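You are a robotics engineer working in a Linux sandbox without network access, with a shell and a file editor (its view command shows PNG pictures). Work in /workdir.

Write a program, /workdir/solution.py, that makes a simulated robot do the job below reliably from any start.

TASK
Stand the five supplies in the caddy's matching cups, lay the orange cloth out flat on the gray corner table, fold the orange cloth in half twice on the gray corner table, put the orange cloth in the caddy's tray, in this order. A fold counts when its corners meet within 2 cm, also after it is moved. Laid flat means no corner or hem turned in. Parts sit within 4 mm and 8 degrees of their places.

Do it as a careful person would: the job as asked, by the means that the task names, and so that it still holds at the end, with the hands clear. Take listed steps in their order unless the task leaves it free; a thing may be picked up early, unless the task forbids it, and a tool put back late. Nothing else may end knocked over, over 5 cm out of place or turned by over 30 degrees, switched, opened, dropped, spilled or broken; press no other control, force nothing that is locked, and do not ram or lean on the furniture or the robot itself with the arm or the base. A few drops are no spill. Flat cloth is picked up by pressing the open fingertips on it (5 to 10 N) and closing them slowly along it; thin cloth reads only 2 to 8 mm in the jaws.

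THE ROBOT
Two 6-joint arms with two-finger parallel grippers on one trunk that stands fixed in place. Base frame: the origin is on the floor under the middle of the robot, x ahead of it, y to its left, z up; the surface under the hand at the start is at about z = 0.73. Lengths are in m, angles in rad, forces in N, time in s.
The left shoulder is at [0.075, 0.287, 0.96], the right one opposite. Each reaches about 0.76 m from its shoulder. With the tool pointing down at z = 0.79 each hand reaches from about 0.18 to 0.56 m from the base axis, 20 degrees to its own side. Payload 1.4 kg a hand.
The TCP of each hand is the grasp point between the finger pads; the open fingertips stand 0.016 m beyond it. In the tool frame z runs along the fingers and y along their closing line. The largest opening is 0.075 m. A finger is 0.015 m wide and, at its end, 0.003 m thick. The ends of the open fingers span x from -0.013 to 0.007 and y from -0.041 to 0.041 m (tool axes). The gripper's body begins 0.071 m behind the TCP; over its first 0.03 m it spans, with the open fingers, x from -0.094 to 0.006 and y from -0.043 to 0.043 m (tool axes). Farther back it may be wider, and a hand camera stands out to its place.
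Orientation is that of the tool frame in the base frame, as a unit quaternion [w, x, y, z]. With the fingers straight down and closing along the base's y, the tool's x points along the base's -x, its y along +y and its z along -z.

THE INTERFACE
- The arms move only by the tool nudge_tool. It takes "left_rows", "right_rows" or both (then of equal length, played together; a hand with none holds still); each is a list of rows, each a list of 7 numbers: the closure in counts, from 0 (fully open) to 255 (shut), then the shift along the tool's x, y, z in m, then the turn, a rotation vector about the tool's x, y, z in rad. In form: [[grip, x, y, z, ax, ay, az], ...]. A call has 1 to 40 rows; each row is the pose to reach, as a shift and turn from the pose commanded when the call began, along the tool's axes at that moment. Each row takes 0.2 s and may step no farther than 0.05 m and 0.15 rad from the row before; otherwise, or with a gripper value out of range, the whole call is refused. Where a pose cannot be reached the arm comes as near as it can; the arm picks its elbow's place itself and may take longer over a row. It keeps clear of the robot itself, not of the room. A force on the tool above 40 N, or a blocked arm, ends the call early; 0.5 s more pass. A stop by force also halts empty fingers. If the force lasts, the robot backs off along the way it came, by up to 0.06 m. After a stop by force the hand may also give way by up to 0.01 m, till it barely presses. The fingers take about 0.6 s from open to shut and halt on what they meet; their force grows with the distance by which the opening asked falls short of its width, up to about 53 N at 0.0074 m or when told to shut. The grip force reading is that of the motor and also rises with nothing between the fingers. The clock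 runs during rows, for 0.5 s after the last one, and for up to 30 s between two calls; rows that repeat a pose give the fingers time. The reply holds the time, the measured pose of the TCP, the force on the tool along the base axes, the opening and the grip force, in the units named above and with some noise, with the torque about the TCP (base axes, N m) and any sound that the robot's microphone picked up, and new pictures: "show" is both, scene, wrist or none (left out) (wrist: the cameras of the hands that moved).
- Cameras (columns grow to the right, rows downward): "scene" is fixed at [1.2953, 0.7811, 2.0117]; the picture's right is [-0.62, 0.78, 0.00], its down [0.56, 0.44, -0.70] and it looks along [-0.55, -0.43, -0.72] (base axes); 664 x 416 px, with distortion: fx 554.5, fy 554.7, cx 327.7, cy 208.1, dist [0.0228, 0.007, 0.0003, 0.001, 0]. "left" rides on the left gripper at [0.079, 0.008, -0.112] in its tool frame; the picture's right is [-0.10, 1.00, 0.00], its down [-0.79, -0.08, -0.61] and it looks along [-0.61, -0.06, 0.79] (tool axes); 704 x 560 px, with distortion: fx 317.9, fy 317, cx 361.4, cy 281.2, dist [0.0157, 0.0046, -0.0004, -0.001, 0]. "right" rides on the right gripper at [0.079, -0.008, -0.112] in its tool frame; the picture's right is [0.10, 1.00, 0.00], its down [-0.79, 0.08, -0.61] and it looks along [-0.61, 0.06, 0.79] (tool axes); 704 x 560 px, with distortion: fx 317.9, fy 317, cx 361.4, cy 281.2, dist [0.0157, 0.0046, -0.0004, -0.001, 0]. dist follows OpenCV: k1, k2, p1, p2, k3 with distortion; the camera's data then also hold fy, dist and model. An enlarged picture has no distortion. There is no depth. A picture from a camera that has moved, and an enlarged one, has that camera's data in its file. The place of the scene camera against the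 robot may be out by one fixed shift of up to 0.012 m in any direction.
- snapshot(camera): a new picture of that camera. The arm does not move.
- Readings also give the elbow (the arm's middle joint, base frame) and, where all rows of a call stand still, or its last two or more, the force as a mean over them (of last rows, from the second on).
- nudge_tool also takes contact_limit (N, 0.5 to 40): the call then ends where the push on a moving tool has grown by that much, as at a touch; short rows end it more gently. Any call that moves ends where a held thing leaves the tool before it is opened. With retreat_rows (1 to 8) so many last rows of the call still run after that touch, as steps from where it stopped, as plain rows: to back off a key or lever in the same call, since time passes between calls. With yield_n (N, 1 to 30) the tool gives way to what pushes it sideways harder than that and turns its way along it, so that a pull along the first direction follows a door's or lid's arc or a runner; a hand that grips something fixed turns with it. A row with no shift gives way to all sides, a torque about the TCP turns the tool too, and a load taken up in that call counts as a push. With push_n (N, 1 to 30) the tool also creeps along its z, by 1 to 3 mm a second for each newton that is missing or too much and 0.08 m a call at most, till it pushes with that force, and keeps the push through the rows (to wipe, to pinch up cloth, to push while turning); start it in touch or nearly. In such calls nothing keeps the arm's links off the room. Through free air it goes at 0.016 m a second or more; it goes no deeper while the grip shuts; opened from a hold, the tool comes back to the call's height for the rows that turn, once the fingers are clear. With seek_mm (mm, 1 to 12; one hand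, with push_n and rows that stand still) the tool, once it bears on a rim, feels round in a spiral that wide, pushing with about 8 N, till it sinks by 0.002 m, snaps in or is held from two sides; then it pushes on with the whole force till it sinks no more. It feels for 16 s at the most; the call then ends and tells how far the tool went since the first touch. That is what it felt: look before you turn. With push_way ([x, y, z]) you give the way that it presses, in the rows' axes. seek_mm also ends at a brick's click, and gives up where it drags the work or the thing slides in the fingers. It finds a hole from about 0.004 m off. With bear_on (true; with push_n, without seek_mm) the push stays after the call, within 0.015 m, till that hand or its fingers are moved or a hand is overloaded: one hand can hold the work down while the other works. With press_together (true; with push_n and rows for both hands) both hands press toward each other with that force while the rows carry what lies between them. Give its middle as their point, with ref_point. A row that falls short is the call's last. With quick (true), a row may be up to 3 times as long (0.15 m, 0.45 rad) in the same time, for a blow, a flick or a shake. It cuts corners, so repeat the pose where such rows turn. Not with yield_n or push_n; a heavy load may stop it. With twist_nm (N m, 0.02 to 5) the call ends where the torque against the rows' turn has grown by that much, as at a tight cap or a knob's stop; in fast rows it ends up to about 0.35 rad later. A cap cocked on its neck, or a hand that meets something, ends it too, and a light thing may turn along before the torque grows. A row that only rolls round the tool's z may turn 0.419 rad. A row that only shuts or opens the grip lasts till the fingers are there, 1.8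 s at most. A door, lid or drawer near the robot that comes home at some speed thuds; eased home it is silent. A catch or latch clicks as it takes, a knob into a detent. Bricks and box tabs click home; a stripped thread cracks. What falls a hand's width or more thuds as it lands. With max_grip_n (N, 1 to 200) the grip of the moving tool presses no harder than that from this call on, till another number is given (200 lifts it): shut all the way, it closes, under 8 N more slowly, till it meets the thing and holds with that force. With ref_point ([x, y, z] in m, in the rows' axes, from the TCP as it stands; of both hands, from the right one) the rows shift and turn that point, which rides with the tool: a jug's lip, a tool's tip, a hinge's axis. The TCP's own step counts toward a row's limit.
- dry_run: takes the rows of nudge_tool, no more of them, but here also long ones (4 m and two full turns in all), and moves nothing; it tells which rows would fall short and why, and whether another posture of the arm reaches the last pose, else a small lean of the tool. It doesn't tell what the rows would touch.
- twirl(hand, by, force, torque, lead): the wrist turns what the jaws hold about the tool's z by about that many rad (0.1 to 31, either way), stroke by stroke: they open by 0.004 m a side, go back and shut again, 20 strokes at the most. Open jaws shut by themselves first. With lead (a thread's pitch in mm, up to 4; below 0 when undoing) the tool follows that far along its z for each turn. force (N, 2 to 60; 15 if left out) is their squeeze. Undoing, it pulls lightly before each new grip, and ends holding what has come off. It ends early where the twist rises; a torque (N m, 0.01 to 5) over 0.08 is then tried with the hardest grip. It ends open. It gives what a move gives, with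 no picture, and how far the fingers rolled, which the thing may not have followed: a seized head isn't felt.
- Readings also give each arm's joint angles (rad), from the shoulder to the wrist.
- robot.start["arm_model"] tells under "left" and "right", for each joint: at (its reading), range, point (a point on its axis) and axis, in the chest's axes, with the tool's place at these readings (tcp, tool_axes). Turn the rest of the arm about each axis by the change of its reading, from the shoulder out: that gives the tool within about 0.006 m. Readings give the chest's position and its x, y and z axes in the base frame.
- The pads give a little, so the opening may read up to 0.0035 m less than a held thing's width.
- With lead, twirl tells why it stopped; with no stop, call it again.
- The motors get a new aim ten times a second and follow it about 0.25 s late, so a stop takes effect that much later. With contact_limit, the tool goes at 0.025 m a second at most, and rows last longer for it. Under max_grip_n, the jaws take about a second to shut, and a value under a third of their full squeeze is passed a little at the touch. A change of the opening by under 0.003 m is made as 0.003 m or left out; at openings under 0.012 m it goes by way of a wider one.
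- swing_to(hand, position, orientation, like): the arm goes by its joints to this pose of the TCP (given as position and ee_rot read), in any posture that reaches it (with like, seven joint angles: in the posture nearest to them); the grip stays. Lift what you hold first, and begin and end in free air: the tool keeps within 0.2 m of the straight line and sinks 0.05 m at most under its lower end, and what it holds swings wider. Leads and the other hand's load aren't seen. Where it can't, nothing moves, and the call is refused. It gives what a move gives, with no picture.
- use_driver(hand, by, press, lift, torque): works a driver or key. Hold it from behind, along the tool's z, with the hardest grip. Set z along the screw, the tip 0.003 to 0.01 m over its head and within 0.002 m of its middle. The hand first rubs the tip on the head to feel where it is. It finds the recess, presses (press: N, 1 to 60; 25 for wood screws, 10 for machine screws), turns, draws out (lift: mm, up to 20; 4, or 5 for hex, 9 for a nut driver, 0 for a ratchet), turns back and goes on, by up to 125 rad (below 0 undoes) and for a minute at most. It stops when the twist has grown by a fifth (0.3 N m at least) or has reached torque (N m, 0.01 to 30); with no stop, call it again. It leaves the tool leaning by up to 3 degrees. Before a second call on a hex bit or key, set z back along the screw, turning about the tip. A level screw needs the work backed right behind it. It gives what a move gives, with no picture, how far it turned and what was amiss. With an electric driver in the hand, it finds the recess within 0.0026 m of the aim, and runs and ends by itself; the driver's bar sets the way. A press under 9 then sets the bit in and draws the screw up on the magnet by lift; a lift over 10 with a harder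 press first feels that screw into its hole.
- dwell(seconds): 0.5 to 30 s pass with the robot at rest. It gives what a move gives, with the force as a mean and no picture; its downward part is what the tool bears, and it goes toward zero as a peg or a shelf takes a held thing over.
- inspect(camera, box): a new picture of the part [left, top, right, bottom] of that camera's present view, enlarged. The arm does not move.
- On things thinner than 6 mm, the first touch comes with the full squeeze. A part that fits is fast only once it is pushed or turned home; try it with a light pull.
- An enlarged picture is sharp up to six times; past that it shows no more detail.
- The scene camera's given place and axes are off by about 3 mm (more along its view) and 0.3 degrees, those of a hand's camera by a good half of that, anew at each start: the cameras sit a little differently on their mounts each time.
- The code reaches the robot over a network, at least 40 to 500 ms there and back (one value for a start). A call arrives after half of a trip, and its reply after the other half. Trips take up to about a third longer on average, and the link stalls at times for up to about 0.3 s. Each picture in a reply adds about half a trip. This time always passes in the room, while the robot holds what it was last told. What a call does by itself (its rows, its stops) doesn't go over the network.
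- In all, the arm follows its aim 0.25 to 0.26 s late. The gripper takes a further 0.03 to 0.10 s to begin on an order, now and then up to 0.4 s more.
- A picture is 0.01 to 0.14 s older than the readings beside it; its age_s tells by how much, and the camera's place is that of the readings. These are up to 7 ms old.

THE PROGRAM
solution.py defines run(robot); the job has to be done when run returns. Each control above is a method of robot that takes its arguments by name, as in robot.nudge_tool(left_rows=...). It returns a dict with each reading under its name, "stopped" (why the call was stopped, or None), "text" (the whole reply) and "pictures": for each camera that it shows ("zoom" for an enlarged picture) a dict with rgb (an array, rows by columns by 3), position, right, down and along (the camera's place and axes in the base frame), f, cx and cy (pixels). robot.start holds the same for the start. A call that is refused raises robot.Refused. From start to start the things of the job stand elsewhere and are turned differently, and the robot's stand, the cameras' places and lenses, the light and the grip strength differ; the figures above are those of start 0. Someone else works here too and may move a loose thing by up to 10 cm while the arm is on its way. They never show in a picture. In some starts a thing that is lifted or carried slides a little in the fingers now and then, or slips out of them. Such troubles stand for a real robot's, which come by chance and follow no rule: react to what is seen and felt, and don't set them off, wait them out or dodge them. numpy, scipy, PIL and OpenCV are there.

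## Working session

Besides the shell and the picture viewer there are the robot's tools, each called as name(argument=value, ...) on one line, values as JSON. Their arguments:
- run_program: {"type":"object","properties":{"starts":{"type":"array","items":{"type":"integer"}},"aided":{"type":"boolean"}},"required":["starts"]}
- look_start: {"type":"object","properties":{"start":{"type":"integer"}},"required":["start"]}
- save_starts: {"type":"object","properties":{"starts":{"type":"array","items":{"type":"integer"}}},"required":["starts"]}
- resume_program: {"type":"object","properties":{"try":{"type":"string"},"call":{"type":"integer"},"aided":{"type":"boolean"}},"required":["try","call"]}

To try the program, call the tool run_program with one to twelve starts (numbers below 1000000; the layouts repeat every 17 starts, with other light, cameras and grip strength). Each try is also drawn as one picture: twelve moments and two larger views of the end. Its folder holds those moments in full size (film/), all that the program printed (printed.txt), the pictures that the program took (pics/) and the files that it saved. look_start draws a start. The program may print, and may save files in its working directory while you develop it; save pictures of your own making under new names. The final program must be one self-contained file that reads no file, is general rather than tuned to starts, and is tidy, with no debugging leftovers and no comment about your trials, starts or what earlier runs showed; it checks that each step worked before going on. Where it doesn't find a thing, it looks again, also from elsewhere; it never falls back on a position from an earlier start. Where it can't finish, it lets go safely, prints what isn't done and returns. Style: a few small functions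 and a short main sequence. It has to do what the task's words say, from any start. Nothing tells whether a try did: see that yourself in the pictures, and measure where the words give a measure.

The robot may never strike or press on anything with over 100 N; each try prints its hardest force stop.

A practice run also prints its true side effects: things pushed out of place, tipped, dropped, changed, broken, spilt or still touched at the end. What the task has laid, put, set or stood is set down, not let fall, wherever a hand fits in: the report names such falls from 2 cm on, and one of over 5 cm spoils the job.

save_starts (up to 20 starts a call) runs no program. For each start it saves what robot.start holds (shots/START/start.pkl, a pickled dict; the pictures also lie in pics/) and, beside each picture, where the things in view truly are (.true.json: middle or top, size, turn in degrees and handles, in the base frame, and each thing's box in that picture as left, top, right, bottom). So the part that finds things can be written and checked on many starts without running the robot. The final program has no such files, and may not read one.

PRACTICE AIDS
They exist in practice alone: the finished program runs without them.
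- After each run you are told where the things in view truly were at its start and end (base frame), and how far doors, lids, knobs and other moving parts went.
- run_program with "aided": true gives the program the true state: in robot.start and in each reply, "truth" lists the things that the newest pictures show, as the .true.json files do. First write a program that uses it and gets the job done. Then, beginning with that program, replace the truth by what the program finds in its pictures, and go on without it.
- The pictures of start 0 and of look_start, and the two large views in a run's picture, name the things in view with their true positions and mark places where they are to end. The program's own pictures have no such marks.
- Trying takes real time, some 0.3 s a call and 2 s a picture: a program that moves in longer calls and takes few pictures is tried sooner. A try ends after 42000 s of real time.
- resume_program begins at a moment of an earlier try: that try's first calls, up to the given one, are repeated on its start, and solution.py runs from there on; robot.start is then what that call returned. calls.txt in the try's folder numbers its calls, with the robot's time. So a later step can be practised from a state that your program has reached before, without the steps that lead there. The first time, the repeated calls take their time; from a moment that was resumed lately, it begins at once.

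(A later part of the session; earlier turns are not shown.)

```bash
cd /workdir && cat src/a_base.py
```

```text
"""Stands five supplies in a caddy's cups, lays a cloth flat, folds it twice and puts it in the caddy's tray.

Everything is found with the hand cameras. The caddy doubles as the calibration target of both arms.
A pose is a pair (position, axes as the columns of a matrix) in the base frame.
"""
import contextlib
import copy
import itertools

import cv2
import numpy as np
from scipy.linalg import block_diag
from scipy.ndimage import gaussian_filter1d, map_coordinates
from scipy.optimize import least_squares
from scipy.spatial import ConvexHull
from scipy.spatial.transform import Rotation

TABLE = .73
TRANSIT = TABLE + .2
UP = np.array([0., 0., 1.])
FULL_OPENING = .075
FINGERTIP = .016
CAMERA = np.array([.079, 0, -.112])
HUES = dict(red=(2, 14, .3), yellow=(52, 12, .4), green=(125, 38, .15),  # hue, spread, least saturation
            teal=(186, 17, .2), blue=(218, 16, .3), purple=(266, 24, .25))


class Failed(Exception):
    """A step did not work."""


# ---------------------------------------------------------------- geometry

def turn(vector):
    return Rotation.from_rotvec(vector).as_matrix()


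def turn_of(matrix):
    return Rotation.from_matrix(matrix).as_rotvec()


def norm(v):
    return np.linalg.norm(v, axis=-1)


def unit(v):
    return v / (norm(v)[..., None] + 1e-12)


def way(heading):
    return np.array([np.cos(heading), np.sin(heading), 0.])


def heading_of(v):
    return np.arctan2(v[1], v[0])


def level(point, z):
    return np.array([point[0], point[1], z])


def hand_axes(heading, tilt=0.):
    """Tool axes with the fingers down, leaning toward `heading` by `tilt`, and the camera behind them."""
    return turn(heading * UP) @ np.diag([-1., 1., -1.]) @ turn([0, -tilt, 0])


def frame_of(axis, side):
    """Axes with z along `axis` and y as near to `side` as can be."""
    x = unit(np.cross(side, axis))
    return np.transpose([x, np.cross(unit(axis), x), unit(axis)])


def raised(pose, by):
    return pose[0] + by * UP, pose[1]


def twisted(pose, twist):
    return pose[0] + twist[:3], turn(twist[3:]) @ pose[1]


def between(a, b, share):
    return a[0] + share * (b[0] - a[0]), a[1] @ turn(share * turn_of(a[1].T @ b[1]))


def apart(a, b):
    """How far two poses differ, a turn of 1 rad counting as 6 cm."""
    return norm(a[0] - b[0]) + .06 * norm(turn_of(a[1].T @ b[1]))


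def lever(point, pivot):
    """Maps a small shift and turn about `pivot` to the twist that it gives at `point`."""
    return np.block([[np.eye(3), np.cross(point - pivot, np.eye(3))], [np.zeros((3, 3)), np.eye(3)]])


def cross_entropy(score, mean, cov, floor, rounds, count=600):
    """Maximises score(samples, round) by refitting a Gaussian to its best samples."""
    rng = np.random.default_rng(0)
    for step in range(rounds):
        samples = rng.multivariate_normal(mean, cov, count)
        best = samples[np.argsort(-score(samples, step))[:count // 25]]
        mean, cov = best.mean(0), 1.5 * np.cov(best.T) + np.diag(np.square(floor))
    return mean


# ---------------------------------------------------------------- the robot

def box(x, y, z):
    return np.array(list(itertools.product(x, y, z)))


def hand_parts(opening):
    """The corners of the hand's convex parts in the tool frame: fingertips, finger roots, plate, motors and camera."""
    knuckle = box((-.035, .007), (0, .008), [-.012])
    tip = np.r_[box((-.013, .005), (0, .003), [FINGERTIP]), knuckle]
    root = np.r_[knuckle, box((-.098, .007), (0, .025), (-.05, -.06))]
    return [(part + [0, opening / 2, 0]) * [1, side, 1] for part in (tip, root) for side in (1, -1)] + [
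        box((-.098, .007), (-.045, .045), (-.061, -.1)), box((-.11, .02), (-.065, .065), (-.13, -.22)),
        np.r_[CAMERA + box((-.012, .012), (-.02, .02), (-.012, .012)), box([0], (-.02, .02), (-.085, -.125))]]


class Arm:
    """One arm: its kinematics, its latest readings and how far these are from the truth."""
    JOINTS = [0, 1, 3, 4, 5, 6]
    MASSES = np.array([1.4, 1., .45, .4, .7])
    SAG = np.array([0, .4, .4, 8, 13, 0]) * 1e-3
    STIFFNESS = np.array([80, 80, 80, 20, 10, 10])
    BACKLASH = np.array([1.7, .4, 0, .3, .5, .8]) * 1e-3

    def __init__(self, side, start, errors):
        model, chest = start['arm_model'][side], np.array(start['chest position'])
        self.side, self.errors = side, errors
        self.zero, self.limits, points, axes = (np.array(model[k])[self.JOINTS] for k in ('at', 'range', 'point', 'axis'))
        self.points, self.axes = points + chest, unit(axes)
        self.tool = model['tcp'] + chest, Rotation.from_matrix(np.transpose(model['tool_axes'])).as_matrix()
        self.limits[2, 0] = .38  # keeps the elbow from straightening
        self.shoulder, self.opening = self.points[0], FULL_OPENING
        self.q, self.last_way = self.zero, np.zeros(6)
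        self.read(start)

    def read(self, reply):
        q = np.array(reply[self.side + '_joint angles'])[self.JOINTS]
        self.last_way = np.where(abs(q - self.q) > .002, np.sign(q - self.q), self.last_way)
        self.q, self.width, self.push = q, reply[self.side + '_width'], reply[self.side + '_wrist_force'][2]
        w, *xyz = reply[self.side + '_ee_rot']
        self.reading = np.array(reply[self.side + '_position']), Rotation.from_quat([*xyz, w]).as_matrix()

    def chain(self, q):
        """The tool's pose, and a point on and the direction of each joint's axis."""
        axes, shift, points, lines = np.eye(3), np.zeros(3), [], []
        for line, point, angle in zip(self.axes, self.points, q - self.zero):
            points.append(axes @ point + shift)
            lines.append(axes @ line)
            axes = axes @ cv2.Rodrigues(line * angle)[0]
            shift = points[-1] - axes @ point
        return (axes @ self.tool[0] + shift, axes @ self.tool[1]), np.array(points), np.array(lines)

    def solve(self, pose, q=None, margin=.07):
        """Joint angles that reach the pose (near q, if that is given), or None."""
        if q is None:
            swing = heading_of(pose[0] - self.shoulder) - heading_of(self.tool[0] - self.shoulder)
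            q = np.r_[self.zero[0] + swing * self.axes[0, 2], .6, 1.4, 1., self.zero[4], 0]
        for _ in range(25):
            (p, axes), points, lines = self.chain(q)
            miss = np.r_[pose[0] - p, cv2.Rodrigues(pose[1] @ axes.T)[0].ravel()]
            if abs(miss).max() < 5e-4:
                return q
            jacobian = np.c_[np.cross(lines, p - points), lines]
            step = np.linalg.solve(jacobian @ jacobian.T + 2e-4 * np.eye(6), jacobian @ miss)
            q = np.clip(q + step * min(1, .6 / abs(step).max()), self.limits[:, 0] + margin, self.limits[:, 1] - margin)
        return None

    def reaches(self, pose, margin=.1):
        """Whether the tool can truly be brought to the pose, with the joints so far from their ends."""
        q = self.solve(pose, margin=0)
        return q is not None and self.solve(twisted(pose, -self.error_at(q)), q, margin) is not None

    def leaned(self, pose):
        """The pose with the fingers swung outward just enough to be in reach."""
        axis = np.cross(way(heading_of(pose[0] - self.shoulder)), UP)
        options = ((pose[0], turn(angle * axis) @ pose[1]) for angle in np.arange(0, 1, .1))
        return next((option for option in options if self.reaches(option, .12)), pose)

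    def route(self, pose, height):
        """Poses that lead straight up to `height`, across as the joints would go, and straight down to the pose."""
        ends = [[self.leaned((level(p, max(p[2], z)), axes)) for z in (min(p[2] + .04, height), height)] for p, axes in (self.pose, pose)]
        a, b = (self.solve(end[1], margin=0) for end in ends)
        across = [] if a is None or b is None else [self.chain(a + share * (b - a))[0] for share in (.25, .5, .75)]
        stops = ends[0] + [self.leaned((level(p, max(p[2], height)), axes)) for p, axes in across] + ends[1][::-1] + [pose]
        return [b for a, b in zip([self.pose] + stops, stops) if apart(a, b) > .001] or [pose]

    def reading_after(self, turns):
        """What the reading will be once the joints have turned by so much."""
        (p, axes), (q, turned) = self.chain(self.q)[0], self.chain(self.q + turns)[0]
        return self.reading[0] + q - p, turned @ axes.T @ self.reading[1]

    def straining(self, force):
        """The reading to aim for so that the soft joints push on what the fingertips touch with this force."""
        (p, axes), points, lines = self.chain(self.q)
        return self.reading_after(np.cross(lines, p + FINGERTIP * axes[:, 2] - points) @ force / self.STIFFNESS)

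    def steering(self, point, shift):
        """The reading that shifts a point riding with the hand: by the wrist alone if only x and y are given,
        and never by the elbow, which moves in jerks."""
        _, points, lines = self.chain(self.q)
        used = [0, 0, 0, 1, 1, 0] if len(shift) == 2 else [1, 1, 0, 1, 0, 0]
        return self.reading_after(shift @ np.linalg.pinv(np.cross(lines, point - points)[:, :len(shift)] * np.c_[used]))

    def shapes(self):
        p, axes = self.pose
        return [p + part @ axes.T for part in hand_parts(self.width)]

    def error_model(self, q):
        """The twist from read to true pose is known + gain @ errors (joint offsets, then the arm's seat)."""
        (p, axes), points, lines = self.chain(q)
        jacobian = np.c_[np.cross(lines, p - points), lines].T
        centres = np.array([points[1:3].mean(0), points[2:4].mean(0), points[4], points[5], p + axes @ [-.03, 0, -.09]])
        load = [(np.cross(centres[max(j - 1, 0):] - points[j], -9.81 * UP) @ lines[j]) @ self.MASSES[max(j - 1, 0):]
                for j in range(6)]
        return jacobian @ (self.SAG * load - self.BACKLASH * self.last_way), np.c_[jacobian, lever(p, self.shoulder)]

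    def error_at(self, q):
        known, gain = self.error_model(q)
        return known + gain @ self.errors

    @property
    def pose(self):
        return twisted(self.reading, self.error_at(self.q))

    def readings_for(self, poses):
        """What the readings will be when the tool truly is at these poses."""
        q, result = self.q, []
        for pose in poses:
            solved = self.solve(twisted(pose, -self.error_at(q)), q, 0)
            q = q if solved is None else solved
            result.append(twisted(pose, -self.error_at(q)))
        return result

    def rows(self, readings, opening=None):
        """The rows that lead through these readings while the fingers go evenly to the opening."""
        (p, axes), rows, spin = self.reading, [], np.zeros(3)
        openings = np.linspace(self.opening, self.opening if opening is None else opening, len(readings) + 1)[1:]
        for (position, turned), self.opening in zip(readings, openings):
            short = turn_of(axes.T @ turned)
            spin = min(short, short - 2 * np.pi * unit(short), key=lambda v: norm(v - spin))
            rows.append(np.r_[255 * np.clip(1 - self.opening / FULL_OPENING, 0, 1), (position - p) @ axes, spin].tolist())
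        return rows


class Rig:
    """Both arms and one Kalman filter for the caddy's place (x, y, yaw) and the arms' errors."""
    ARM_SPREAD = [.012, .012, .012, .04, .04, .045, .015, .01, .006, .012, .018, .012]

    def __init__(self, robot):
        self.robot, self.supplies, self.soft, self.cloth = robot, new_supplies(), np.zeros((0, 3)), None
        self.state = np.zeros(27)
        self.cov = np.diag(np.r_[.02, .02, .1, self.ARM_SPREAD, self.ARM_SPREAD]) ** 2
        self.slots = dict(left=slice(3, 15), right=slice(15, 27))
        self.left, self.right = self.arms = [Arm(side, robot.start, self.state[slot]) for side, slot in self.slots.items()]
        for arm in self.arms:  # the tool's position, unlike its axes, is read to some millimetres
            self.update(self.gain(arm, arm.error_model(arm.q)[1])[:3], np.zeros(3), np.eye(3) * .006 ** 2)

    def gain(self, arm, part):
        whole = np.zeros((6, 27))
        whole[:, self.slots[arm.side]] = part
        return whole

    def update(self, gain, surprise, noise):
        blend = self.cov @ gain.T @ np.linalg.inv(gain @ self.cov @ gain.T + noise)
        self.state += blend @ surprise
        self.cov -= blend @ gain @ self.cov
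        return gain @ blend @ surprise

    @property
    def caddy(self):
        return level(self.state, TABLE), turn(self.state[2] * UP)

    def play(self, tracks, opening=None, **options):
        """One call that takes each arm through its list of readings."""
        reply = self.robot.nudge_tool(**{arm.side + '_rows': arm.rows(track, opening) for arm, track in tracks.items()}, **options)
        for arm in self.arms:
            arm.read(reply)
        return reply

    def move(self, paths, step=.035, **options):
        """Takes each arm through its list of poses, all in step. Returns why that was cut short, or None."""
        marks = {arm: [arm.reading] + arm.readings_for(poses) for arm, poses in paths.items()}
        tracks = {arm: [] for arm in paths}
        for legs in zip(*(zip(m, m[1:]) for m in marks.values())):
            count = 1 + int(max(max(norm(b[0] - a[0]) / step, norm(turn_of(a[1].T @ b[1])) / .12) for a, b in legs))
            for arm, (a, b) in zip(paths, legs):
                tracks[arm] += [between(a, b, (k + 1) / count) for k in range(count)]
        for first in range(0, len(tracks[arm]), 26):
            part = {arm: track[first:first + 26] for arm, track in tracks.items()}
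            stopped = self.play(part, **options)['stopped']
            if stopped or any(norm(arm.reading[0] - track[-1][0]) > .03 for arm, track in part.items()):
                return stopped or 'fell short'

    def allows(self, paths):
        """Whether the robot would follow the paths without coming too near to itself."""
        rows = {arm.side + '_rows': arm.rows(arm.readings_for(poses)) for arm, poses in paths.items()}
        try:
            return 'fall short' not in self.robot.dry_run(**rows)['text']
        except self.robot.Refused:
            return False

    def settle(self, targets, within=.002, tries=4):
        """Repeats small moves till the soft arms have truly arrived."""
        for _ in range(tries):
            off = {arm: [pose] for arm, pose in targets.items() if apart(arm.pose, pose) > within}
            if off:
                self.move(off, step=.02)

    def press(self, arms, force):
        """Bears down with so many newtons more; with None, takes off whatever push the arms now have."""
        aims = {arm: arm.straining(UP * (max(arm.push, 0) if force is None else -force)) for arm in arms}
        return self.play({arm: [between(arm.reading, aims[arm], k / 4) for k in (1, 2, 3, 4)] for arm in arms})

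    def set_fingers(self, arms, opening, rows=1, **options):
        return self.play({arm: [arm.reading] * rows for arm in arms}, opening, **options)

    def look(self, arm):
        return View(arm, self.play({arm: [arm.reading]}, show='wrist')['pictures'][arm.side])


class View:
    """A hand camera's picture, undistorted, with the hand's pose and a mask of what the hand leaves free."""

    def __init__(self, arm, picture):
        self.arm, self.reading, self.error = arm, arm.reading, arm.error_model(arm.q)
        self.correction = np.zeros(6)
        p, axes = arm.reading
        self.mount = (picture['position'] - p) @ axes, axes.T @ np.transpose([picture[k] for k in ('right', 'down', 'along')])
        self.lens = np.array([[picture['f'], 0, picture['cx'] - .5],
                              [0, picture.get('fy', picture['f']), picture['cy'] - .5], [0, 0, 1]])
        self.rgb, self.whole = (cv2.undistort(image, self.lens, np.array(picture.get('dist', [0.] * 5)))
                               for image in (picture['rgb'], np.ones(picture['rgb'].shape[:2], np.uint8)))
        self.hand = [self.pixels(part) for part in hand_parts(arm.width)[:5]]
        self.free, self.maps = self.without([]).free, {}

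    def without(self, shapes, hand=True):
        """The same view with these convex sets of points masked out, and its own hand too unless told otherwise."""
        view, free = copy.copy(self), self.whole.copy()
        ahead = self.pose[1] @ self.mount[1][:, 2]
        for pixels in hand * self.hand + [self.project(points) for points in shapes if ((points - self.eye) @ ahead).min() > .02]:
            cv2.fillConvexPoly(free, cv2.convexHull(pixels.round().astype(np.int32)), 0)
        view.free, view.maps = cv2.erode(free, np.ones((5, 5), np.uint8), borderValue=0), {}
        return view

    @property
    def pose(self):
        return twisted(self.reading, self.error[0] + self.error[1] @ self.arm.errors + self.correction)

    @property
    def eye(self):
        p, axes = self.pose
        return p + axes @ self.mount[0]

    def pixels(self, local):
        seen = (local - self.mount[0]) @ self.mount[1] @ self.lens.T
        return seen[..., :2] / np.maximum(seen[..., 2:], .01)

    def project(self, points):
        p, axes = self.pose
        return self.pixels((points - p) @ axes)

    def ground(self, pixels, z=TABLE):
        """Where the pixels' rays meet the level plane at height z."""
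        rays = np.c_[pixels, np.ones(len(pixels))] @ (self.pose[1] @ self.mount[1] @ np.linalg.inv(self.lens)).T
        return self.eye + rays * (z - self.eye[2]) / np.minimum(rays[:, 2:], -.05)

    def colour(self, name):
        """How surely each pixel has the named colour, from 0 to 1."""
        if name not in self.maps:
            smooth = cv2.GaussianBlur(self.rgb, (0, 0), .7).astype(np.float32) / 255
            h, s, v = cv2.split(cv2.cvtColor(smooth, cv2.COLOR_RGB2HSV))
            if name == 'white':
                pale = v * (1 - 1.5 * s)
                share = np.clip(2.5 * pale / np.median(pale[(s < .25) & (v > .25)]) - 2.6, 0, 1)
            elif name in ('orange', 'any'):  # its saturation, with the table taken as neutral gray
                h, s, v = cv2.split(cv2.cvtColor(smooth / np.median(smooth[(s < .25) & (v > .25)], 0), cv2.COLOR_RGB2HSV))
                share = s if name == 'any' else s * (abs(h - 27) < 13) * (v > .65)
            else:
                hue, spread, saturation = HUES[name]
                share = np.exp(-(((h - hue + 180) % 360 - 180) / spread) ** 4)
                share *= np.clip((s - saturation) / .2, 0, 1) * np.clip(v / .08 - .5, 0, 1)
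            self.maps[name] = share
        return self.maps[name] * self.free

    def layers(self, name, blur):
        """Red, green, blue and the share of the named colour or of a white label on it, blurred."""
        if (name, blur) not in self.maps:
            share = self.colour(name)
            share = np.maximum(share, .8 * self.colour('white') * cv2.dilate(share, np.ones((41, 41), np.uint8)))
            self.maps[name, blur] = cv2.GaussianBlur(np.float32(np.dstack([self.rgb, share])), (0, 0), .8 * blur)
        return self.maps[name, blur]


def sample(image, pixels):
    return map_coordinates(image, np.moveaxis(pixels[..., ::-1], -1, 0), order=1)


def plane(z, cell, low=(.1, -.9), high=(.9, .75)):
    """A grid of points on a level plane; its rows run along x."""
    x, y = np.meshgrid(np.arange(low[0], high[0], cell), np.arange(low[1], high[1], cell), indexing='ij')
    return np.stack([x, y, np.full_like(x, z)], -1)


def look_at(point, heading, tilt, distance, lead=.28):
    """The pose from which the point is seen `lead` rad ahead of the fingers' direction."""
    axes = hand_axes(heading, tilt)
    return point - axes @ (CAMERA + distance * np.array([-np.sin(lead), 0, np.cos(lead)])), axes


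# ---------------------------------------------------------------- the caddy

CUPS = dict(blue=(.0915, .0125), red=(.057, .010), yellow=(.012, .023), purple=(-.0375, .0145), white=(-.084, .020))
CUP_ROW, RIM, FLOOR = .102, .024, .004
PLATE, TRAY_END = (.107, .135), .065
CONTRAST = dict(green=(-.5, 1, -.5), blue=(0, -.7, 1), red=(1, -1, 0), yellow=(1, 0, -.3),
                purple=(.5, -.7, .7), white=(.5, 0, .5))


def caddy_outline(eye):
    """Points, tangents and colours of the caddy's silhouette and cup rims seen from `eye`, all in its own frame."""
    (x, y), found = PLATE, []
    corners = np.array([(-x, -y, 0), (x, -y, 0), (x, TRAY_END, 0), (x, y, 0), (-x, y, 0), (-x, TRAY_END, 0), (-x, -y, 0)])
    for a, b, height in zip(corners, corners[1:], (RIM, RIM, FLOOR, FLOOR, FLOOR, RIM)):
        along = unit(b - a)
        facing = (eye - a) @ np.cross(along, UP) > 0
        for point in a + np.arange(.015, norm(b - a) - .01, .008)[:, None] * along:
            if not (facing and point[1] == -y and abs(point[0]) < .07):  # the label breaks this edge
                found.append((point + UP * (.0015 if facing else height - .0005), along, 'green'))
    for name, (x, radius) in CUPS.items():
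        for out in map(way, np.arange(20) * np.pi / 10):
            found.append(([x, CUP_ROW, RIM - .0005] + out * (radius + .0011), np.cross(UP, out), name))
    return map(np.array, zip(*found))


def search_caddy(view):
    """The caddy's rough x, y and yaw by matching its plan against the view, and how well that matches."""
    cell = .005
    grid = plane(TABLE + .015, cell)
    pixels = view.project(grid)
    layers = [2 * view.colour('green') - view.free, sum(view.colour(name) for name in CUPS if name != 'white')]
    seen = np.float32([sample(layer, pixels) for layer in layers])
    patch, results = plane(0, cell, (-.2, -.2), (.2025, .2025)), []
    for yaw in np.arange(-np.pi, np.pi, .07):
        x, y, _ = np.moveaxis(patch @ turn(yaw * UP), -1, 0)
        outside = np.maximum(abs(x) - PLATE[0], abs(y) - PLATE[1])
        cups = np.any([np.hypot(x - at, y - CUP_ROW) < radius + .008 for at, radius in CUPS.values()], 0)
        plan = np.float32([(outside < 0) * ~cups * 1. - (outside > 0) * (outside < .025), 3. * cups])
        match = sum(cv2.filter2D(a, -1, b, borderType=cv2.BORDER_CONSTANT) for a, b in zip(seen, plan))
        results.append((match.max() / (outside < 0).sum(), *grid.reshape(-1, 3)[match.argmax(), :2], yaw))
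    return max(results)


def fit_caddy(view, caddy, cov):
    """The twist of the hand that lays the caddy's outline on the picture, and its covariance; or None."""
    origin, axes = caddy
    p, hand = view.pose
    points, tangents, names = caddy_outline((view.eye - origin) @ axes)
    points, tangents, edge = points @ axes.T + origin, tangents @ axes.T, names == 'green'

    def seen(places, twists):
        return view.pixels((places - p - twists[..., None, :3]) @ turn(twists[..., 3:]) @ hand)

    across = .006 * np.cross(tangents[edge], UP)

    def overlap(twists, step):
        blur = lambda image: cv2.GaussianBlur(image, (0, 0), max(6 - step, 1.5))
        green = blur(view.colour('green') - .5 * view.free)
        total = (sample(green, seen(points[edge] - across, twists)) - sample(green, seen(points[edge] + across, twists))).sum(1)
        for name in CUPS:
            total += sample(blur(view.colour(name)), seen(points[names == name], twists)).sum(1) * (.6 if name == 'white' else 2)
        return total - .5 * (twists @ np.linalg.inv(cov) * twists).sum(1)

    twist = cross_entropy(overlap, np.zeros(6), cov, [.0007] * 3 + [.002] * 3, 8)
    weights, prior = np.array([CONTRAST[name] for name in names]), np.linalg.cholesky(np.linalg.inv(4 * cov)).T
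    for reach in 6, 4, 3, 2.5:
        at = seen(points, twist)
        along = unit(seen(points + 1e-4 * tangents, twist) - at)
        targets, normals, ok = trace(view, at, along, reach, weights, ~edge)

        def misses(x):
            return ((seen(points, x) - targets) * normals).sum(1)[ok]

        fit = least_squares(lambda x: np.r_[misses(x), .5 * prior @ x], twist, loss='cauchy', f_scale=max(.4, reach / 8), x_scale=.01)
        twist = fit.x
    good = abs(misses(twist)) < 1.2
    visible = sample(view.free, at) > .9
    if good.sum() < max(30, .45 * visible.sum()) or (~edge[ok] & good).sum() < .17 * (visible & ~edge).sum() - 4:
        return None
    return twist, .6 ** 2 * np.linalg.inv(fit.jac.T @ fit.jac)


def trace(view, at, along, reach, weights=None, ridge=None):
    """Looks across each point of an outline for any edge nearby, or for a falling edge or a ridge of weighted colours."""
    normals = along[:, ::-1] * [-1, 1]
    offsets = np.arange(-reach - 4, reach + 4.01, .125)
    line = at[:, None] + normals[:, None] * offsets[:, None]
    image = view.rgb.astype(np.float32)
    values = sum(cv2.remap(image, np.float32(line + k * along[:, None]), None, cv2.INTER_CUBIC) for k in (-1, 0, 1)) / 3
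    slope, bend = 8 * gaussian_filter1d(values, 7, 1, 1), 64 * gaussian_filter1d(values, 10, 1, 2)
    strength = norm(slope) if weights is None else -(np.where(ridge[:, None, None], bend, slope) * weights[:, None]).sum(2)
    strength = strength[:, 32:-32]
    best = strength.argmax(1)
    ok = (strength.max(1) > 3) & (best > 0) & (best < strength.shape[1] - 1) & (sample(view.free, line).min(1) > 0)
    return at + normals * offsets[32 + best, None], normals, ok


def sight_caddy(rig, views, in_front=()):
    """Refines the filter and the views' own poses by the caddy in them, searching the first anew if that has moved."""
    noise = np.diag([.001] * 3 + [.0025] * 3) ** 2
    place, cov = rig.state[:3], rig.cov.copy()
    in_front = [*in_front, *(s.surface(s.in_cup(rig.caddy)) for s in rig.supplies if s.done)]
    for anew in (False, True) if place.any() else (True,):
        if anew:
            match, *place = search_caddy(views[0])
            if match < .3:
                return False
            cov[:3], cov[:, :3] = 0, 0
            cov[:3, :3] = np.diag([.012, .012, .07]) ** 2
        origin, sightings = level(place, TABLE), []
        for view in views:
            gain = rig.gain(view.arm, view.error[1])
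            gain[:, :3] = -lever(view.pose[0], origin)[:, [0, 1, 5]]
            expected = gain @ cov @ gain.T + noise
            clear = view.without(in_front + [shape for other in rig.arms if other is not view.arm for shape in other.shapes()])
            fit = fit_caddy(clear, (origin, turn(place[2] * UP)), expected + 4 * noise)
            if fit and (anew or fit[0] @ np.linalg.solve(expected + fit[1], fit[0]) < 40):
                sightings.append((view, gain, fit[0], noise + fit[1]))
        if sightings:
            seen, gains, twists, noises = zip(*sightings)
            rig.state[:3], rig.cov = place, cov
            explained = rig.update(np.concatenate(gains), np.concatenate(twists), block_diag(*noises))
            for view, correction in zip(seen, twists - explained.reshape(-1, 6)):
                view.correction = correction
            return True
    return False


def visit(rig, arm, poses):
    """Takes the arm to the first of the poses that it can reach; tells whether there was one."""
    for pose in poses:
        path = arm.reaches(pose, .07) and {arm: arm.route(pose, TRANSIT)}
        if path and rig.allows(path):
            rig.move(path, step=.045)
            return True
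    return False


def park(rig, *arms):
    """Raises the hands and takes them to their own sides."""
    homes = {arm: (np.array([.28, 1.4 * arm.shoulder[1], 1.02]), hand_axes(0)) for arm in arms}
    rig.move({arm: [arm.leaned((level(arm.pose[0], max(arm.pose[0][2], .96)), arm.pose[1])), homes[arm]] for arm in arms}, step=.045)


def calibrate(rig, arm):
    """Views the caddy from several sides, till its place and this arm's errors are known."""
    sightings = 0
    for swing, tilt, shift in (0, .2, 0), (.9, .15, .15), (-.9, .15, -.15), (0, .6, .3), (.5, .45, -.3), (-.5, .45, 0), (0, 0, 0):
        point = rig.caddy[0] if rig.state[:3].any() else np.array([.42, -.18 + shift, TABLE])
        heading = heading_of(point - arm.shoulder)
        if visit(rig, arm, (look_at(point, heading + swing * less, tilt + more, .37)
                            for less in (1, .6) for more in (0, .2, -.2, -.4, .4))):
            sightings += sight_caddy(rig, [rig.look(arm)])
        if sightings == 4:
            return
    if sightings < 2:
        raise Failed('the caddy was not found')
```

```bash
cd /workdir && cat src/b_find.py src/d_supplies.py src/e_see.py
```

```text
# ---------------------------------------------------------------- finding the supplies

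BEVEL = .001


class Supply:
    """A round body with a cap. Its place is six numbers: its middle, then its axis toward the cap."""

    def __init__(self, name, colour, length, radius, seam, cap_radius, grip):
        self.name, self.colour, self.radius, self.half = name, colour, radius, length / 2
        self.seam, self.grip = seam - self.half, grip - self.half
        self.sections = ([(-self.half, self.half, radius)] if cap_radius == radius else
                         [(-self.half, self.seam, radius), (self.seam, self.half, cap_radius)])
        self.place, self.done = None, False

    def resting(self, point, heading=None, z=TABLE + .003):
        """Its place when it stands at the point, or lies there with its cap toward `heading`."""
        return np.r_[level(point, z + self.half), UP] if heading is None else np.r_[level(point, z + self.radius), way(heading)]

    def in_cup(self, caddy):
        return self.resting(caddy[0] + caddy[1] @ [CUPS[self.colour][0], CUP_ROW, 0], z=TABLE + FLOOR)

    def surface(self, place):
        """Points that cover its sides."""
        out = np.array([way(angle) for angle in np.arange(16) * np.pi / 8])
        points = [h * UP + radius * out for low, high, radius in self.sections for h in np.linspace(low, high, 2 + int((high - low) / .006))]
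        return place[:3] + np.concatenate(points) @ body_axes(place).T

    def outline(self, places, eye):
        """For each place, the silhouette of each section as a loop of points."""
        middle, axis = places[:, None, :3], unit(places[:, None, 3:])
        along = ((eye - middle) * axis).sum(2, keepdims=True)
        near = eye - middle - along * axis
        arc, side, loops = np.linspace(-.9, .9, 9)[:, None], np.linspace(.07, .93, 7)[:, None], []
        for low, high, radius in self.sections:
            edge = np.arccos(np.minimum(radius / norm(near), 1))[..., None]
            end = lambda faces_eye: np.where(faces_eye, np.pi - (np.pi - edge) * arc, edge * arc)
            angle = np.concatenate([end(along < low), edge + 0 * side, end(along > high)[:, ::-1], 0 * side - edge], 1)
            low, high = (at + sign * BEVEL * np.minimum(1, abs(along - at) / norm(near)[..., None]) for at, sign in ((low, 1), (high, -1)))
            height = low + (high - low) * np.r_[0 * arc, side, 0 * arc + 1, side[::-1]]
            loops.append(middle + height * axis + radius * (np.cos(angle) * unit(near) + np.sin(angle) * np.cross(axis, unit(near))))
        return np.stack(loops, 1)

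    def match(self, view, places, blur):
        """How well the view's colours and edges bear out each place: up to 1, and 0 where nothing can be seen."""
        layers = view.layers(self.colour, blur)
        loops = view.project(self.outline(places, view.eye))
        along = np.roll(loops, -1, 2) - np.roll(loops, 1, 2)
        out = unit(along)[..., ::-1] * [-1, 1] * blur
        core = (loops + loops.mean(2, keepdims=True)) / 2
        inner, outer, core, free = (cv2.remap(image, np.float32(at).reshape(len(places), -1, 2), None, cv2.INTER_LINEAR) for image, at in
                                    ((layers, loops - out), (layers, loops + out), (layers, core), (view.free, loops)))
        step = norm(inner[..., :3] - outer[..., :3])
        value = .45 * step / (step + 25) + .5 * (inner[..., 3] - outer[..., 3]) + .3 * core[..., 3] - .25
        weight = norm(along).reshape(len(places), -1)
        return 2 * (value * weight * free).sum(1) / weight.sum(1)

    def fit(self, views, place, cov, blurs):
        """The place near the given one that fits the views best, and its match in each."""
        prior = np.linalg.inv(cov)

        def score(places, step):
            off = places - place
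            return sum(self.match(view, places, blurs[step]) for view in views) - .004 * (off @ prior * off).sum(1)

        found = cross_entropy(score, place, cov, [.0002] * 3 + [.003] * 3, len(blurs), 400)
        root, loops = np.linalg.cholesky(prior).T, lambda view, x: view.project(self.outline(x[None], view.eye))[0]
        for reach in 4, 3, 2:
            edges = [trace(view, at.reshape(-1, 2), unit(np.roll(at, -1, 1) - np.roll(at, 1, 1)).reshape(-1, 2), reach)
                     for view in views for at in [loops(view, found)]]

            def misses(x):
                off = [((loops(view, x).reshape(-1, 2) - at) * normals).sum(1)[ok] for view, (at, normals, ok) in zip(views, edges)]
                return np.r_[np.concatenate([np.sign(d) * np.sqrt(np.log1p((4 * d / reach) ** 2)) for d in off]), root @ (x - place)]

            found = least_squares(misses, found, x_scale=np.sqrt(np.diag(cov)), max_nfev=8).x
        found[3:] = unit(found[3:])
        return found, np.array([self.match(view, found[None], 1.5)[0] for view in views])

    def seam_depth(self, view, place):
        """How dark a line shows where the cap's seam would be."""
        near = unit(np.cross(place[3:], np.cross(view.eye - place[:3], place[3:])))
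        ring = self.radius * turn(np.linspace(-.7, .7, 9)[:, None] * place[3:]) @ near
        pixels = view.project(place[:3] + ring + (self.seam + np.arange(-.006, .006, .0005))[:, None, None] * place[3:])
        bright = (sample(np.float32(view.rgb.max(2)), pixels) * sample(view.free, pixels)).mean(1)
        return (np.minimum(bright[:-10], bright[10:]) - bright[5:-5]).max()

    def find(self, views, caddy):
        """Searches the views for it, standing or lying, and notes its place if it is there."""
        cell = .005
        grid = plane(TABLE + .018, cell)
        votes, count = 0, .7
        for view in views:
            pixels = view.project(grid)
            votes, count = votes + sample(view.colour(self.colour), pixels), count + sample(view.free, pixels)
        votes = np.float32(votes / count * (norm((grid - self.in_cup(caddy)[:3])[..., :2]) > self.radius + .015))
        peaks = cv2.GaussianBlur(votes, (0, 0), .7 * self.radius / cell) - cv2.GaussianBlur(votes, (0, 0), 3 * self.radius / cell)
        results = []
        for _ in range(6 if self.colour == 'white' else 2):
            peak = grid.reshape(-1, 3)[peaks.argmax()]
            peaks[norm(grid - peak) < .04] = 0
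            around = peak + plane(0, .006, (-.024, -.024), (.025, .025)).reshape(-1, 3)
            for headings in [None], np.arange(0, np.pi, .26):
                places = np.array([self.resting(point, heading) for point in around for heading in headings])
                scores = sum(self.match(view, places, 3) for view in views)
                results.append((scores.max(), places[scores.argmax()]))
        cov = np.diag([.005, .005, .004, .1, .1, .1]) ** 2
        fits = [self.fit(views, place, cov, (3, 3, 2, 2, 1.5, 1.5)) for _, place in sorted(results, key=lambda r: -r[0])[:2]]
        place, scores = max(fits, key=lambda fit: fit[1].sum())
        if (scores > .5).sum() >= 2:
            self.place = self.checked(views, place)[0]

    def checked(self, views, place):
        """Its place near the given one, with the cap's end told anew if it lies, and its match."""
        lean = .012 if place[5] > .995 else .05
        cov = np.diag([.006, .006, .003, lean, lean, lean]) ** 2
        axes = [UP] if place[5] > .995 else [place[3:]] if place[5] > .6 else [place[3:], -place[3:]]
        fits = [self.fit(views, np.r_[place[:3], axis], cov, (4, 3, 3, 2, 2, 1.5)) for axis in axes]
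        return max(fits, key=lambda fit: fit[1].sum() if len(self.sections) > 1 else sum(self.seam_depth(v, fit[0]) for v in views))


def body_axes(place):
    return frame_of(place[3:], way(heading_of(place[3:]) + np.pi / 2))


def new_supplies():
    return [Supply('oil bottle', 'blue', .070, .0105, .0515, .0065, .044),
            Supply('grease jar', 'yellow', .045, .021, .030, .021, .040),
            Supply('needle tube', 'red', .075, .008, .056, .008, .062),
            Supply('alcohol bottle', 'white', .095, .018, .077, .0113, .067),
            Supply('glue stick', 'purple', .085, .0125, .0665, .0125, .072)]


def soft_heap(views, caddy):
    """Points that fill what every view shows as teal cloth."""
    grid = np.concatenate([plane(z, .012).reshape(-1, 3) for z in np.arange(TABLE + .01, TABLE + .13, .015)])
    teal = sum(sample(cv2.morphologyEx(v.colour('teal'), cv2.MORPH_CLOSE, np.ones((15, 15))), v.project(grid)) for v in views)
    seen = sum(sample(v.free, v.project(grid)) for v in views)
    return grid[(seen > 1) & (teal > .8 * seen) & (norm((grid - caddy[0])[:, :2]) > .19)]


def survey(rig, first=None):
    """Looks at one part of the table after another till every supply that is not in its cup has been seen."""
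    arm, views = rig.right, []
    arm.opening = 0
    spots = [first] * (first is not None) + [(.44, -.5), (.29, -.53), rig.caddy[0], (.56, -.28), (.42, .08), (.3, -.7)]
    for spot in spots:
        point = level(spot, TABLE + .03)
        for swing in -.9, .9:
            heading = heading_of(point - arm.shoulder)
            if visit(rig, arm, (look_at(point, heading + swing * less, tilt, distance)
                                for less in (1, .6) for distance in (.4, .34) for tilt in (.2, .05, .35, .5, -.15))):
                views.append(rig.look(arm))
        for supply in rig.supplies:
            if not supply.done and len(views) > 1:
                supply.find(views[-6:], rig.caddy)
        if all(s.done or s.place is not None for s in rig.supplies):
            break
    if not len(rig.soft):
        rig.soft = soft_heap(views, rig.caddy)


# ---------------------------------------------------------------- standing the supplies in their cups

def following(pose, old, new):
    """The pose moved along with a supply that goes from the old place to the new one."""
    swing = turn(np.cross(old[3:], new[3:]))
    return new[:3] + swing @ (pose[0] - old[:3]), swing @ pose[1]


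def holds(arm, supply):
    return abs(arm.width - 2 * supply.radius + .001) < .005


def take(rig, supply, grip, opening):
    """Checks the supply's place from close by and grips it. Returns where it sits in the hand, or None."""
    arm, old = rig.right, supply.place
    arm.opening, heading = opening, heading_of(-grip[1][:, 0])
    radial, tilt = heading_of(grip[0] - arm.shoulder), np.clip(np.arcsin(-grip[1][2, 0]), 0, .2)
    visit(rig, arm, (look_at(level(old, max(old[2], TABLE + .03)), h, tilt + more, .24, .3)
                     for h in (heading, radial) for more in (0, .15, .3, .45)))
    place, (match,) = supply.checked([rig.look(arm)], old)
    supply.place = place if match > (.6 if supply.colour == 'white' else .7) else None
    if supply.place is None or place[3:] @ old[3:] < .95:
        return None
    grip = following(grip, old, place)
    rig.move({arm: [arm.leaned((level(grip[0], TABLE + .13), grip[1])), raised(grip, .04)]})
    rig.settle({arm: raised(grip, .04)}, .004, 2)
    rig.move({arm: [grip]}, step=.012)
    rig.settle({arm: grip}, .003, 3)
    held = in_hand(arm.pose, place) * [1, 0, 1, 1, 0, 1]
    rig.set_fingers([arm], 0, max_grip_n=45)
    supply.place = None
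    return held if holds(arm, supply) else None


def watch(rig, point):
    """Sets the left hand where its camera sees the point aslant from the left."""
    rig.left.opening, heading = 0, heading_of(rig.caddy[1][:, 1])
    visit(rig, rig.left, (look_at(point, heading + swing, tilt, distance, .33)
                          for distance in (.42, .47, .37) for swing in (-.95, -1.2, -.7, -1.5) for tilt in (.55, .7, .4)))


def sighted(rig, supply, held):
    """The views of the watching and the carrying hand, with their poses refined by the caddy."""
    views = rig.look(rig.left), rig.look(rig.right)
    rig.cov[:3, :3] += np.diag([.002, .002, .01]) ** 2  # a touch shifts the caddy
    sight_caddy(rig, views, [supply.surface(in_room(rig.right.pose, held))])
    return views


def regard(rig, supply, held):
    """Looks at the supply in the hand with both cameras. Returns where it now sits and the correction of the hand's pose."""
    side, own = sighted(rig, supply, held)
    expected = in_room(own.pose, held)
    nearer = [points for s in rig.supplies if s.done for points in [s.surface(s.in_cup(rig.caddy))]
              if norm(points.mean(0) - side.eye) < norm(expected[:3] - side.eye)]
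    views, fits = [own.without([], hand=False), side.without(nearer + rig.right.shapes())], []
    for wide in .6, 2.5:
        spread = np.kron(np.eye(2), own.pose[1]) * [.003 * wide, .0015, .005 * wide, .06 * wide, .015, .06 * wide]
        place, matches = supply.fit(views, in_room(own.pose, held), spread @ spread.T, (6, 4, 4, 3, 2, 2))
        fits.append((matches.sum() - .05 * wide, in_hand(own.pose, place)))
    return max(fits, key=lambda fit: fit[0])[1], own.correction


class Landing:
    """The last centimetres of the held supply's way to its seat."""

    def __init__(self, rig, supply, held, correction, seat):
        self.rig, self.arm, self.supply, self.held, self.correction, self.seat = rig, rig.right, supply, held, correction, seat
        self.owed = 0.  # how far the hand has been sent down without going

    @property
    def foot(self):
        place = in_room(twisted(self.arm.pose, self.correction), self.held)
        return place[:3] - self.supply.half * place[3:]

    @property
    def off(self):
        """From where the foot belongs to where it is."""
        return self.foot - self.seat[:3] + self.supply.half * self.seat[3:]

    def steer(self, *shifts):
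        self.rig.play({self.arm: [self.arm.steering(self.foot, shift) for shift in shifts]})

    @property
    def borne(self):
        return self.owed > .02 or self.owed > .003 and self.arm.push > 2.5

    def aim(self, height):
        """Sinks to just over this height above the seat, closing in on the middle meanwhile."""
        for _ in range(6):
            gap = self.off[2] - height
            if norm(self.off[:2]) < .002 and gap < .007:
                return
            shift = level(-self.off, -np.clip(.6 * (gap - .003), 0, .008) if gap > .001 else .006)
            self.steer(shift / 2, shift)

    def sink(self, stroke):
        before = self.off[2]
        self.steer(-stroke / 2 * UP, -stroke * UP)
        self.owed = max(self.owed + stroke + 2 * (self.off[2] - before), 0)

    def enter(self):
        """Lowers it into its cup, sliding it about under a light push if it rests on the rim. Tells whether it went in."""
        self.aim(RIM - FLOOR)
        for spot in [np.zeros(3)] + [radius * way(angle) for radius in (.0035, .007) for angle in np.arange(7) * np.pi / 3.5]:
            for _ in range(12 if not spot.any() else 3):
                miss, before = (spot - self.off)[:2], self.off[2]
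                if before < .01:
                    return True
                if norm(miss) > .0012 and before > .0135:
                    self.steer(miss * (1 + .7 * self.borne))
                    self.owed = max(self.owed + 2 * min(self.off[2] - before + .001, 0), 0)
                elif self.borne:
                    break
                if not self.borne:
                    self.sink(.005)
        return self.off[2] < .01

    def rest(self):
        """Goes down till it is there or something bears it, and takes the push off."""
        for _ in range(12):
            if self.off[2] > -.007 and not self.borne:
                self.sink(np.clip(self.off[2], .003, .007))
        self.steer(np.clip(self.arm.push / 450, .002, .01) * UP)


def insert(rig, supply, held, correction, release):
    """Stands the supply in its cup, looking anew if it stays on the rim. Returns where it then sits in the hand."""
    arm, depth = rig.right, RIM - FLOOR
    for _ in range(3):
        if (release[1] @ held[3:])[2] < .93 or not holds(arm, supply):
            break
        upright = twisted(following(release, in_room(release, held), supply.in_cup(rig.caddy)), -correction)
        rig.move({arm: [raised(upright, depth + .026), raised(upright, depth + .016)]}, step=.02)
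        landing = Landing(rig, supply, held, sighted(rig, supply, held)[1].correction, supply.in_cup(rig.caddy))
        if norm(landing.off[:2]) < .015 and holds(arm, supply):
            supply.done = landing.enter()
            if supply.done:
                landing.rest()
                break
        rig.move({arm: [raised(arm.pose, .02 + landing.owed), arm.leaned(raised(upright, .07 + landing.owed))]}, step=.015)
        held, correction = regard(rig, supply, held)
    return held


def set_down(rig, supply, held, correction, release, seat):
    """Lowers the supply to a seat on a flat surface."""
    arm, release = rig.right, twisted(following(release, in_room(release, held), seat), -correction)
    rig.move({arm: [raised(release, .03), raised(release, .018)]}, step=.02)
    rig.settle({arm: raised(release, .012)}, .004, 2)
    Landing(rig, supply, held, correction, seat).rest()
    supply.place = seat if holds(arm, supply) else None


def put(rig, supply, held, goal, grip):
    """Carries the supply to its cup or the tray; the tray also takes what will not go in its cup, else it goes back."""
    arm, goals, home = rig.right, ['cup', 'cup', 'stand', 'stand', 'lay'], in_room(grip, held)
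    for goal in goals[goals.index(goal):]:
        planner = Planner(rig, supply)
        release = holds(arm, supply) and planner.cheapest(planner.releases(goal, held), 99)[1]
        if not release:
            continue
        rig.move({arm: arm.route(arm.leaned(raised(release, .06)), TRANSIT)})
        seat, correction, caddy = in_room(release, held), np.zeros(6), rig.caddy
        if goal == 'lay':
            sight_caddy(rig, [rig.look(arm)], [supply.surface(in_room(arm.pose, held))])
        elif holds(arm, supply):
            watch(rig, seat[:3] + .01 * UP)
            held, correction = regard(rig, supply, held)
        as_planned = goal == 'lay' or apart(caddy, rig.caddy) < .015 and (release[1] @ held[3:])[2] > .97
        if as_planned and holds(arm, supply):
            if goal != 'cup':
                return set_down(rig, supply, held, correction, release, np.r_[seat[:3] + rig.caddy[0] - caddy[0], seat[3:]])
            held = insert(rig, supply, held, correction, release)
            if supply.done:
                return
        park(rig, rig.left)
    if holds(arm, supply):
        rig.move({arm: arm.route(arm.leaned(raised(grip, .06)), TRANSIT)})
        set_down(rig, supply, held, np.zeros(6), grip, home)


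def let_go(rig, opening):
    """Opens the right hand gently, draws it straight up and takes the left one out of its way."""
    arm = rig.right
    arm.opening = min(arm.width, opening)
    rig.set_fingers([arm], opening, 3)
    rig.move({arm: [arm.leaned(raised(arm.pose, .05))]}, step=.015)
    if rig.left.pose[0][1] < .35:
        park(rig, rig.left)


def view_caddy(rig):
    """Views of the caddy from two sides by the right hand, by which its place is refined."""
    arm, (origin, axes), views = rig.right, rig.caddy, []
    arm.opening, point = 0, origin + .03 * axes[:, 1]
    for swings in (.4, .2, 0), (-.4, -.6, -.2):
        if visit(rig, arm, (look_at(point, heading_of(axes[:, 1]) + swing, tilt, .35) for swing in swings for tilt in (.3, .5, .1))):
            views.append(rig.look(arm))
    if not views or not sight_caddy(rig, views):
        calibrate(rig, arm)
    return views


def check_cups(rig):
    """Notes which supplies truly stand in their cups; of a white one in the shade only the cap stands out."""
    views = view_caddy(rig)
    for supply in rig.supplies:
        seat = supply.in_cup(rig.caddy)
        place, matches = supply.checked(views, seat)
        cap = max(sample(view.colour('white'), view.project(place[None, :3] + supply.half * UP))[0] for view in views)
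        supply.done = norm(place[:3] - seat[:3]) < .008 and (matches.max() > .4 or supply.colour == 'white' and cap > .3)


def stand_supplies(rig):
    """Brings every supply to its cup, the standing and easy ones first."""
    last_seen = None
    for _ in range(22):
        if all(s.done for s in rig.supplies):
            check_cups(rig)
        if any(not s.done and s.place is None for s in rig.supplies):
            survey(rig, last_seen)
        plans = []
        for supply in sorted((s for s in rig.supplies if not s.done and s.place is not None), key=lambda s: s.place[5] < .9):
            planner = Planner(rig, supply)
            plans.append((*planner.plan(), supply, planner.opening))
            if plans[-1][0] < 5:
                break
        cost, grip, goal, supply, opening = min(plans, key=lambda plan: plan[0], default=[None] * 5)
        if not grip:
            break
        last_seen = supply.place[:3]
        held = take(rig, supply, grip, opening)
        if held is not None:
            put(rig, supply, held, goal, rig.right.pose)
        let_go(rig, opening)
    park(rig, rig.right)


# ---------------------------------------------------------------- seeing the cloth

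SIDE, CLOTH_CELL = .302, .002


def orange_at(view, points):
    """Whether the view shows cloth at the points; it looks paler the more aslant it is seen."""
    return sample(view.colour('orange'), view.project(points)) > .1 + .45 * unit(view.eye - points)[..., 2]


class Outline:
    """The cloth as the views show it from above. Its corners go round from the near right one to the near left one."""

    def __init__(self, views, z=TABLE + .002):
        grid = plane(z, CLOTH_CELL, (.1, -.5), (.9, .8))
        seen = sum(sample(view.free, view.project(grid)) for view in views)
        orange = sum(orange_at(view, grid) * 1. for view in views) > .49 * np.maximum(seen, 1)
        labels = cv2.connectedComponents(cv2.erode(np.uint8(orange), np.ones((5, 5))))[1]
        steepness = np.max([unit(view.eye - grid)[..., 2] for view in views], 0)  # far-off wood looks orange too
        sizes = np.bincount(labels.ravel(), steepness.ravel() ** 3, 2)[1:] * CLOTH_CELL ** 2
        mask = orange & (cv2.dilate(np.uint8(labels == 1 + sizes.argmax()), np.ones((9, 9))) > 0)
        self.points, self.area, self.found = grid[mask], mask.sum() * CLOTH_CELL ** 2, sizes.max() > .002
        self.whole = self.found and (seen[cv2.dilate(np.uint8(mask), np.ones((5, 5))) > 0] > 0).all()
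        if self.found:
            middle, _, angle = cv2.minAreaRect(np.float32(self.points[:, :2]))
            self.middle, self.yaw = level(middle, z), np.radians((angle + 45) % 90 - 45)
            self.corners = np.array([self.points[np.argmax(self.points @ way(self.yaw + k * np.pi / 4))] for k in (-3, -1, 1, 3)])
            self.ahead = unit(np.array([-1, 1, 1, -1]) @ self.corners)
            self.size = np.ptp(self.points @ turn(self.yaw * UP), axis=0)[:2]
            depth = cv2.distanceTransform(np.uint8(mask), cv2.DIST_L2, 5) * CLOTH_CELL
            self.inner = grid[depth > min(.042, .7 * depth.max())]

    def folded(self, times):
        """Whether it has the shape of the flat cloth folded in half so many times."""
        size = SIDE / np.array([1 + (times > 0), 1 + (times > 1)])
        return (abs(np.sort(self.size) - size - .005) < .03).all() and self.area > .88 * size.prod()


def see_cloth(rig, point):
    """Looks down at the cloth with the left hand, from more places if need be, till all its outline has been seen."""
    arm, views = rig.left, []
    arm.opening = 0
    for swing, shift in (-.9, 0), (.3, 0), (-.6, -.15), (0, .1), (-1.2, 0), (0, -.3):
        aim = level(point, TABLE) + [0, shift, 0]
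        heading = heading_of(aim - arm.shoulder)
        if visit(rig, arm, (look_at(aim, heading + swing * less, tilt, distance, .42)
                            for distance in (.45, .4) for less in (1, .6) for tilt in (.1, .3, -.1, .5, .7))):
            views.append(rig.look(arm))
            cloth = Outline(views)
            if cloth.whole:
                rig.cloth = cloth
                return cloth
            if cloth.found:
                point = cloth.points.mean(0) - [0, shift, 0]
    raise Failed('the cloth was not found')


def corner_in(view, near, outward):
    """The cloth's corner that points `outward` near the given point, as this view shows it; or None."""
    grid = level(near, 0) + plane(TABLE + .003, .001, (-.05, -.05), (.05, .05))
    points = grid[cv2.morphologyEx(np.uint8(orange_at(view, grid)), cv2.MORPH_OPEN, np.ones((3, 3))) > 0]
    if len(points) < 100:
        return None
    corner = points[np.argsort(points @ outward)[-4:]].mean(0)
    clear = sample(view.free, view.project(corner + .002 * unit(outward))[None])[0] and abs(corner - near)[:2].max() < .047
    return corner if clear else None


def hem_ends(view, ends, out):
    """The ends of the hem that faces `out`, found near the given ones; or None."""
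    along = unit(ends[1] - ends[0])
    ends = [corner_in(view, end, out + sign * along) for end, sign in zip(ends, (-1, 1))]
    return None if any(end is None for end in ends) else np.array(ends)


def hem_middle(view, ends, out):
    """The middle of that hem, which may be bowed."""
    ends = hem_ends(view, ends, out)
    if ends is None:
        raise Failed('the cloth has moved')
    along = unit(ends[1] - ends[0])
    out, offsets = unit(out - (out @ along) * along), np.r_[-.045:-.024:.005, .025:.046:.005]
    lines = ends.mean(0) + offsets[:, None, None] * along + np.arange(-.03, .03, .001)[:, None] * out
    return ends.mean(0) + (.001 * np.median(orange_at(view, lines).sum(1)) - .03) * out


def gap_before(view, tip, ahead, side):
    """How far a folded edge lies ahead of a fingertip on the table, seen on this side of it."""
    lines = tip + side * np.arange(.005, .03, .005)[:, None, None] * np.cross(ahead, UP) + np.arange(0, .06, .001)[:, None] * ahead
    cloth = np.median(sample(view.colour('any'), view.project(lines)), 0) > .4
    if cloth[0] or not cloth.any():
        raise Failed('the cloth has moved')
    return .001 * cloth.argmax()
```

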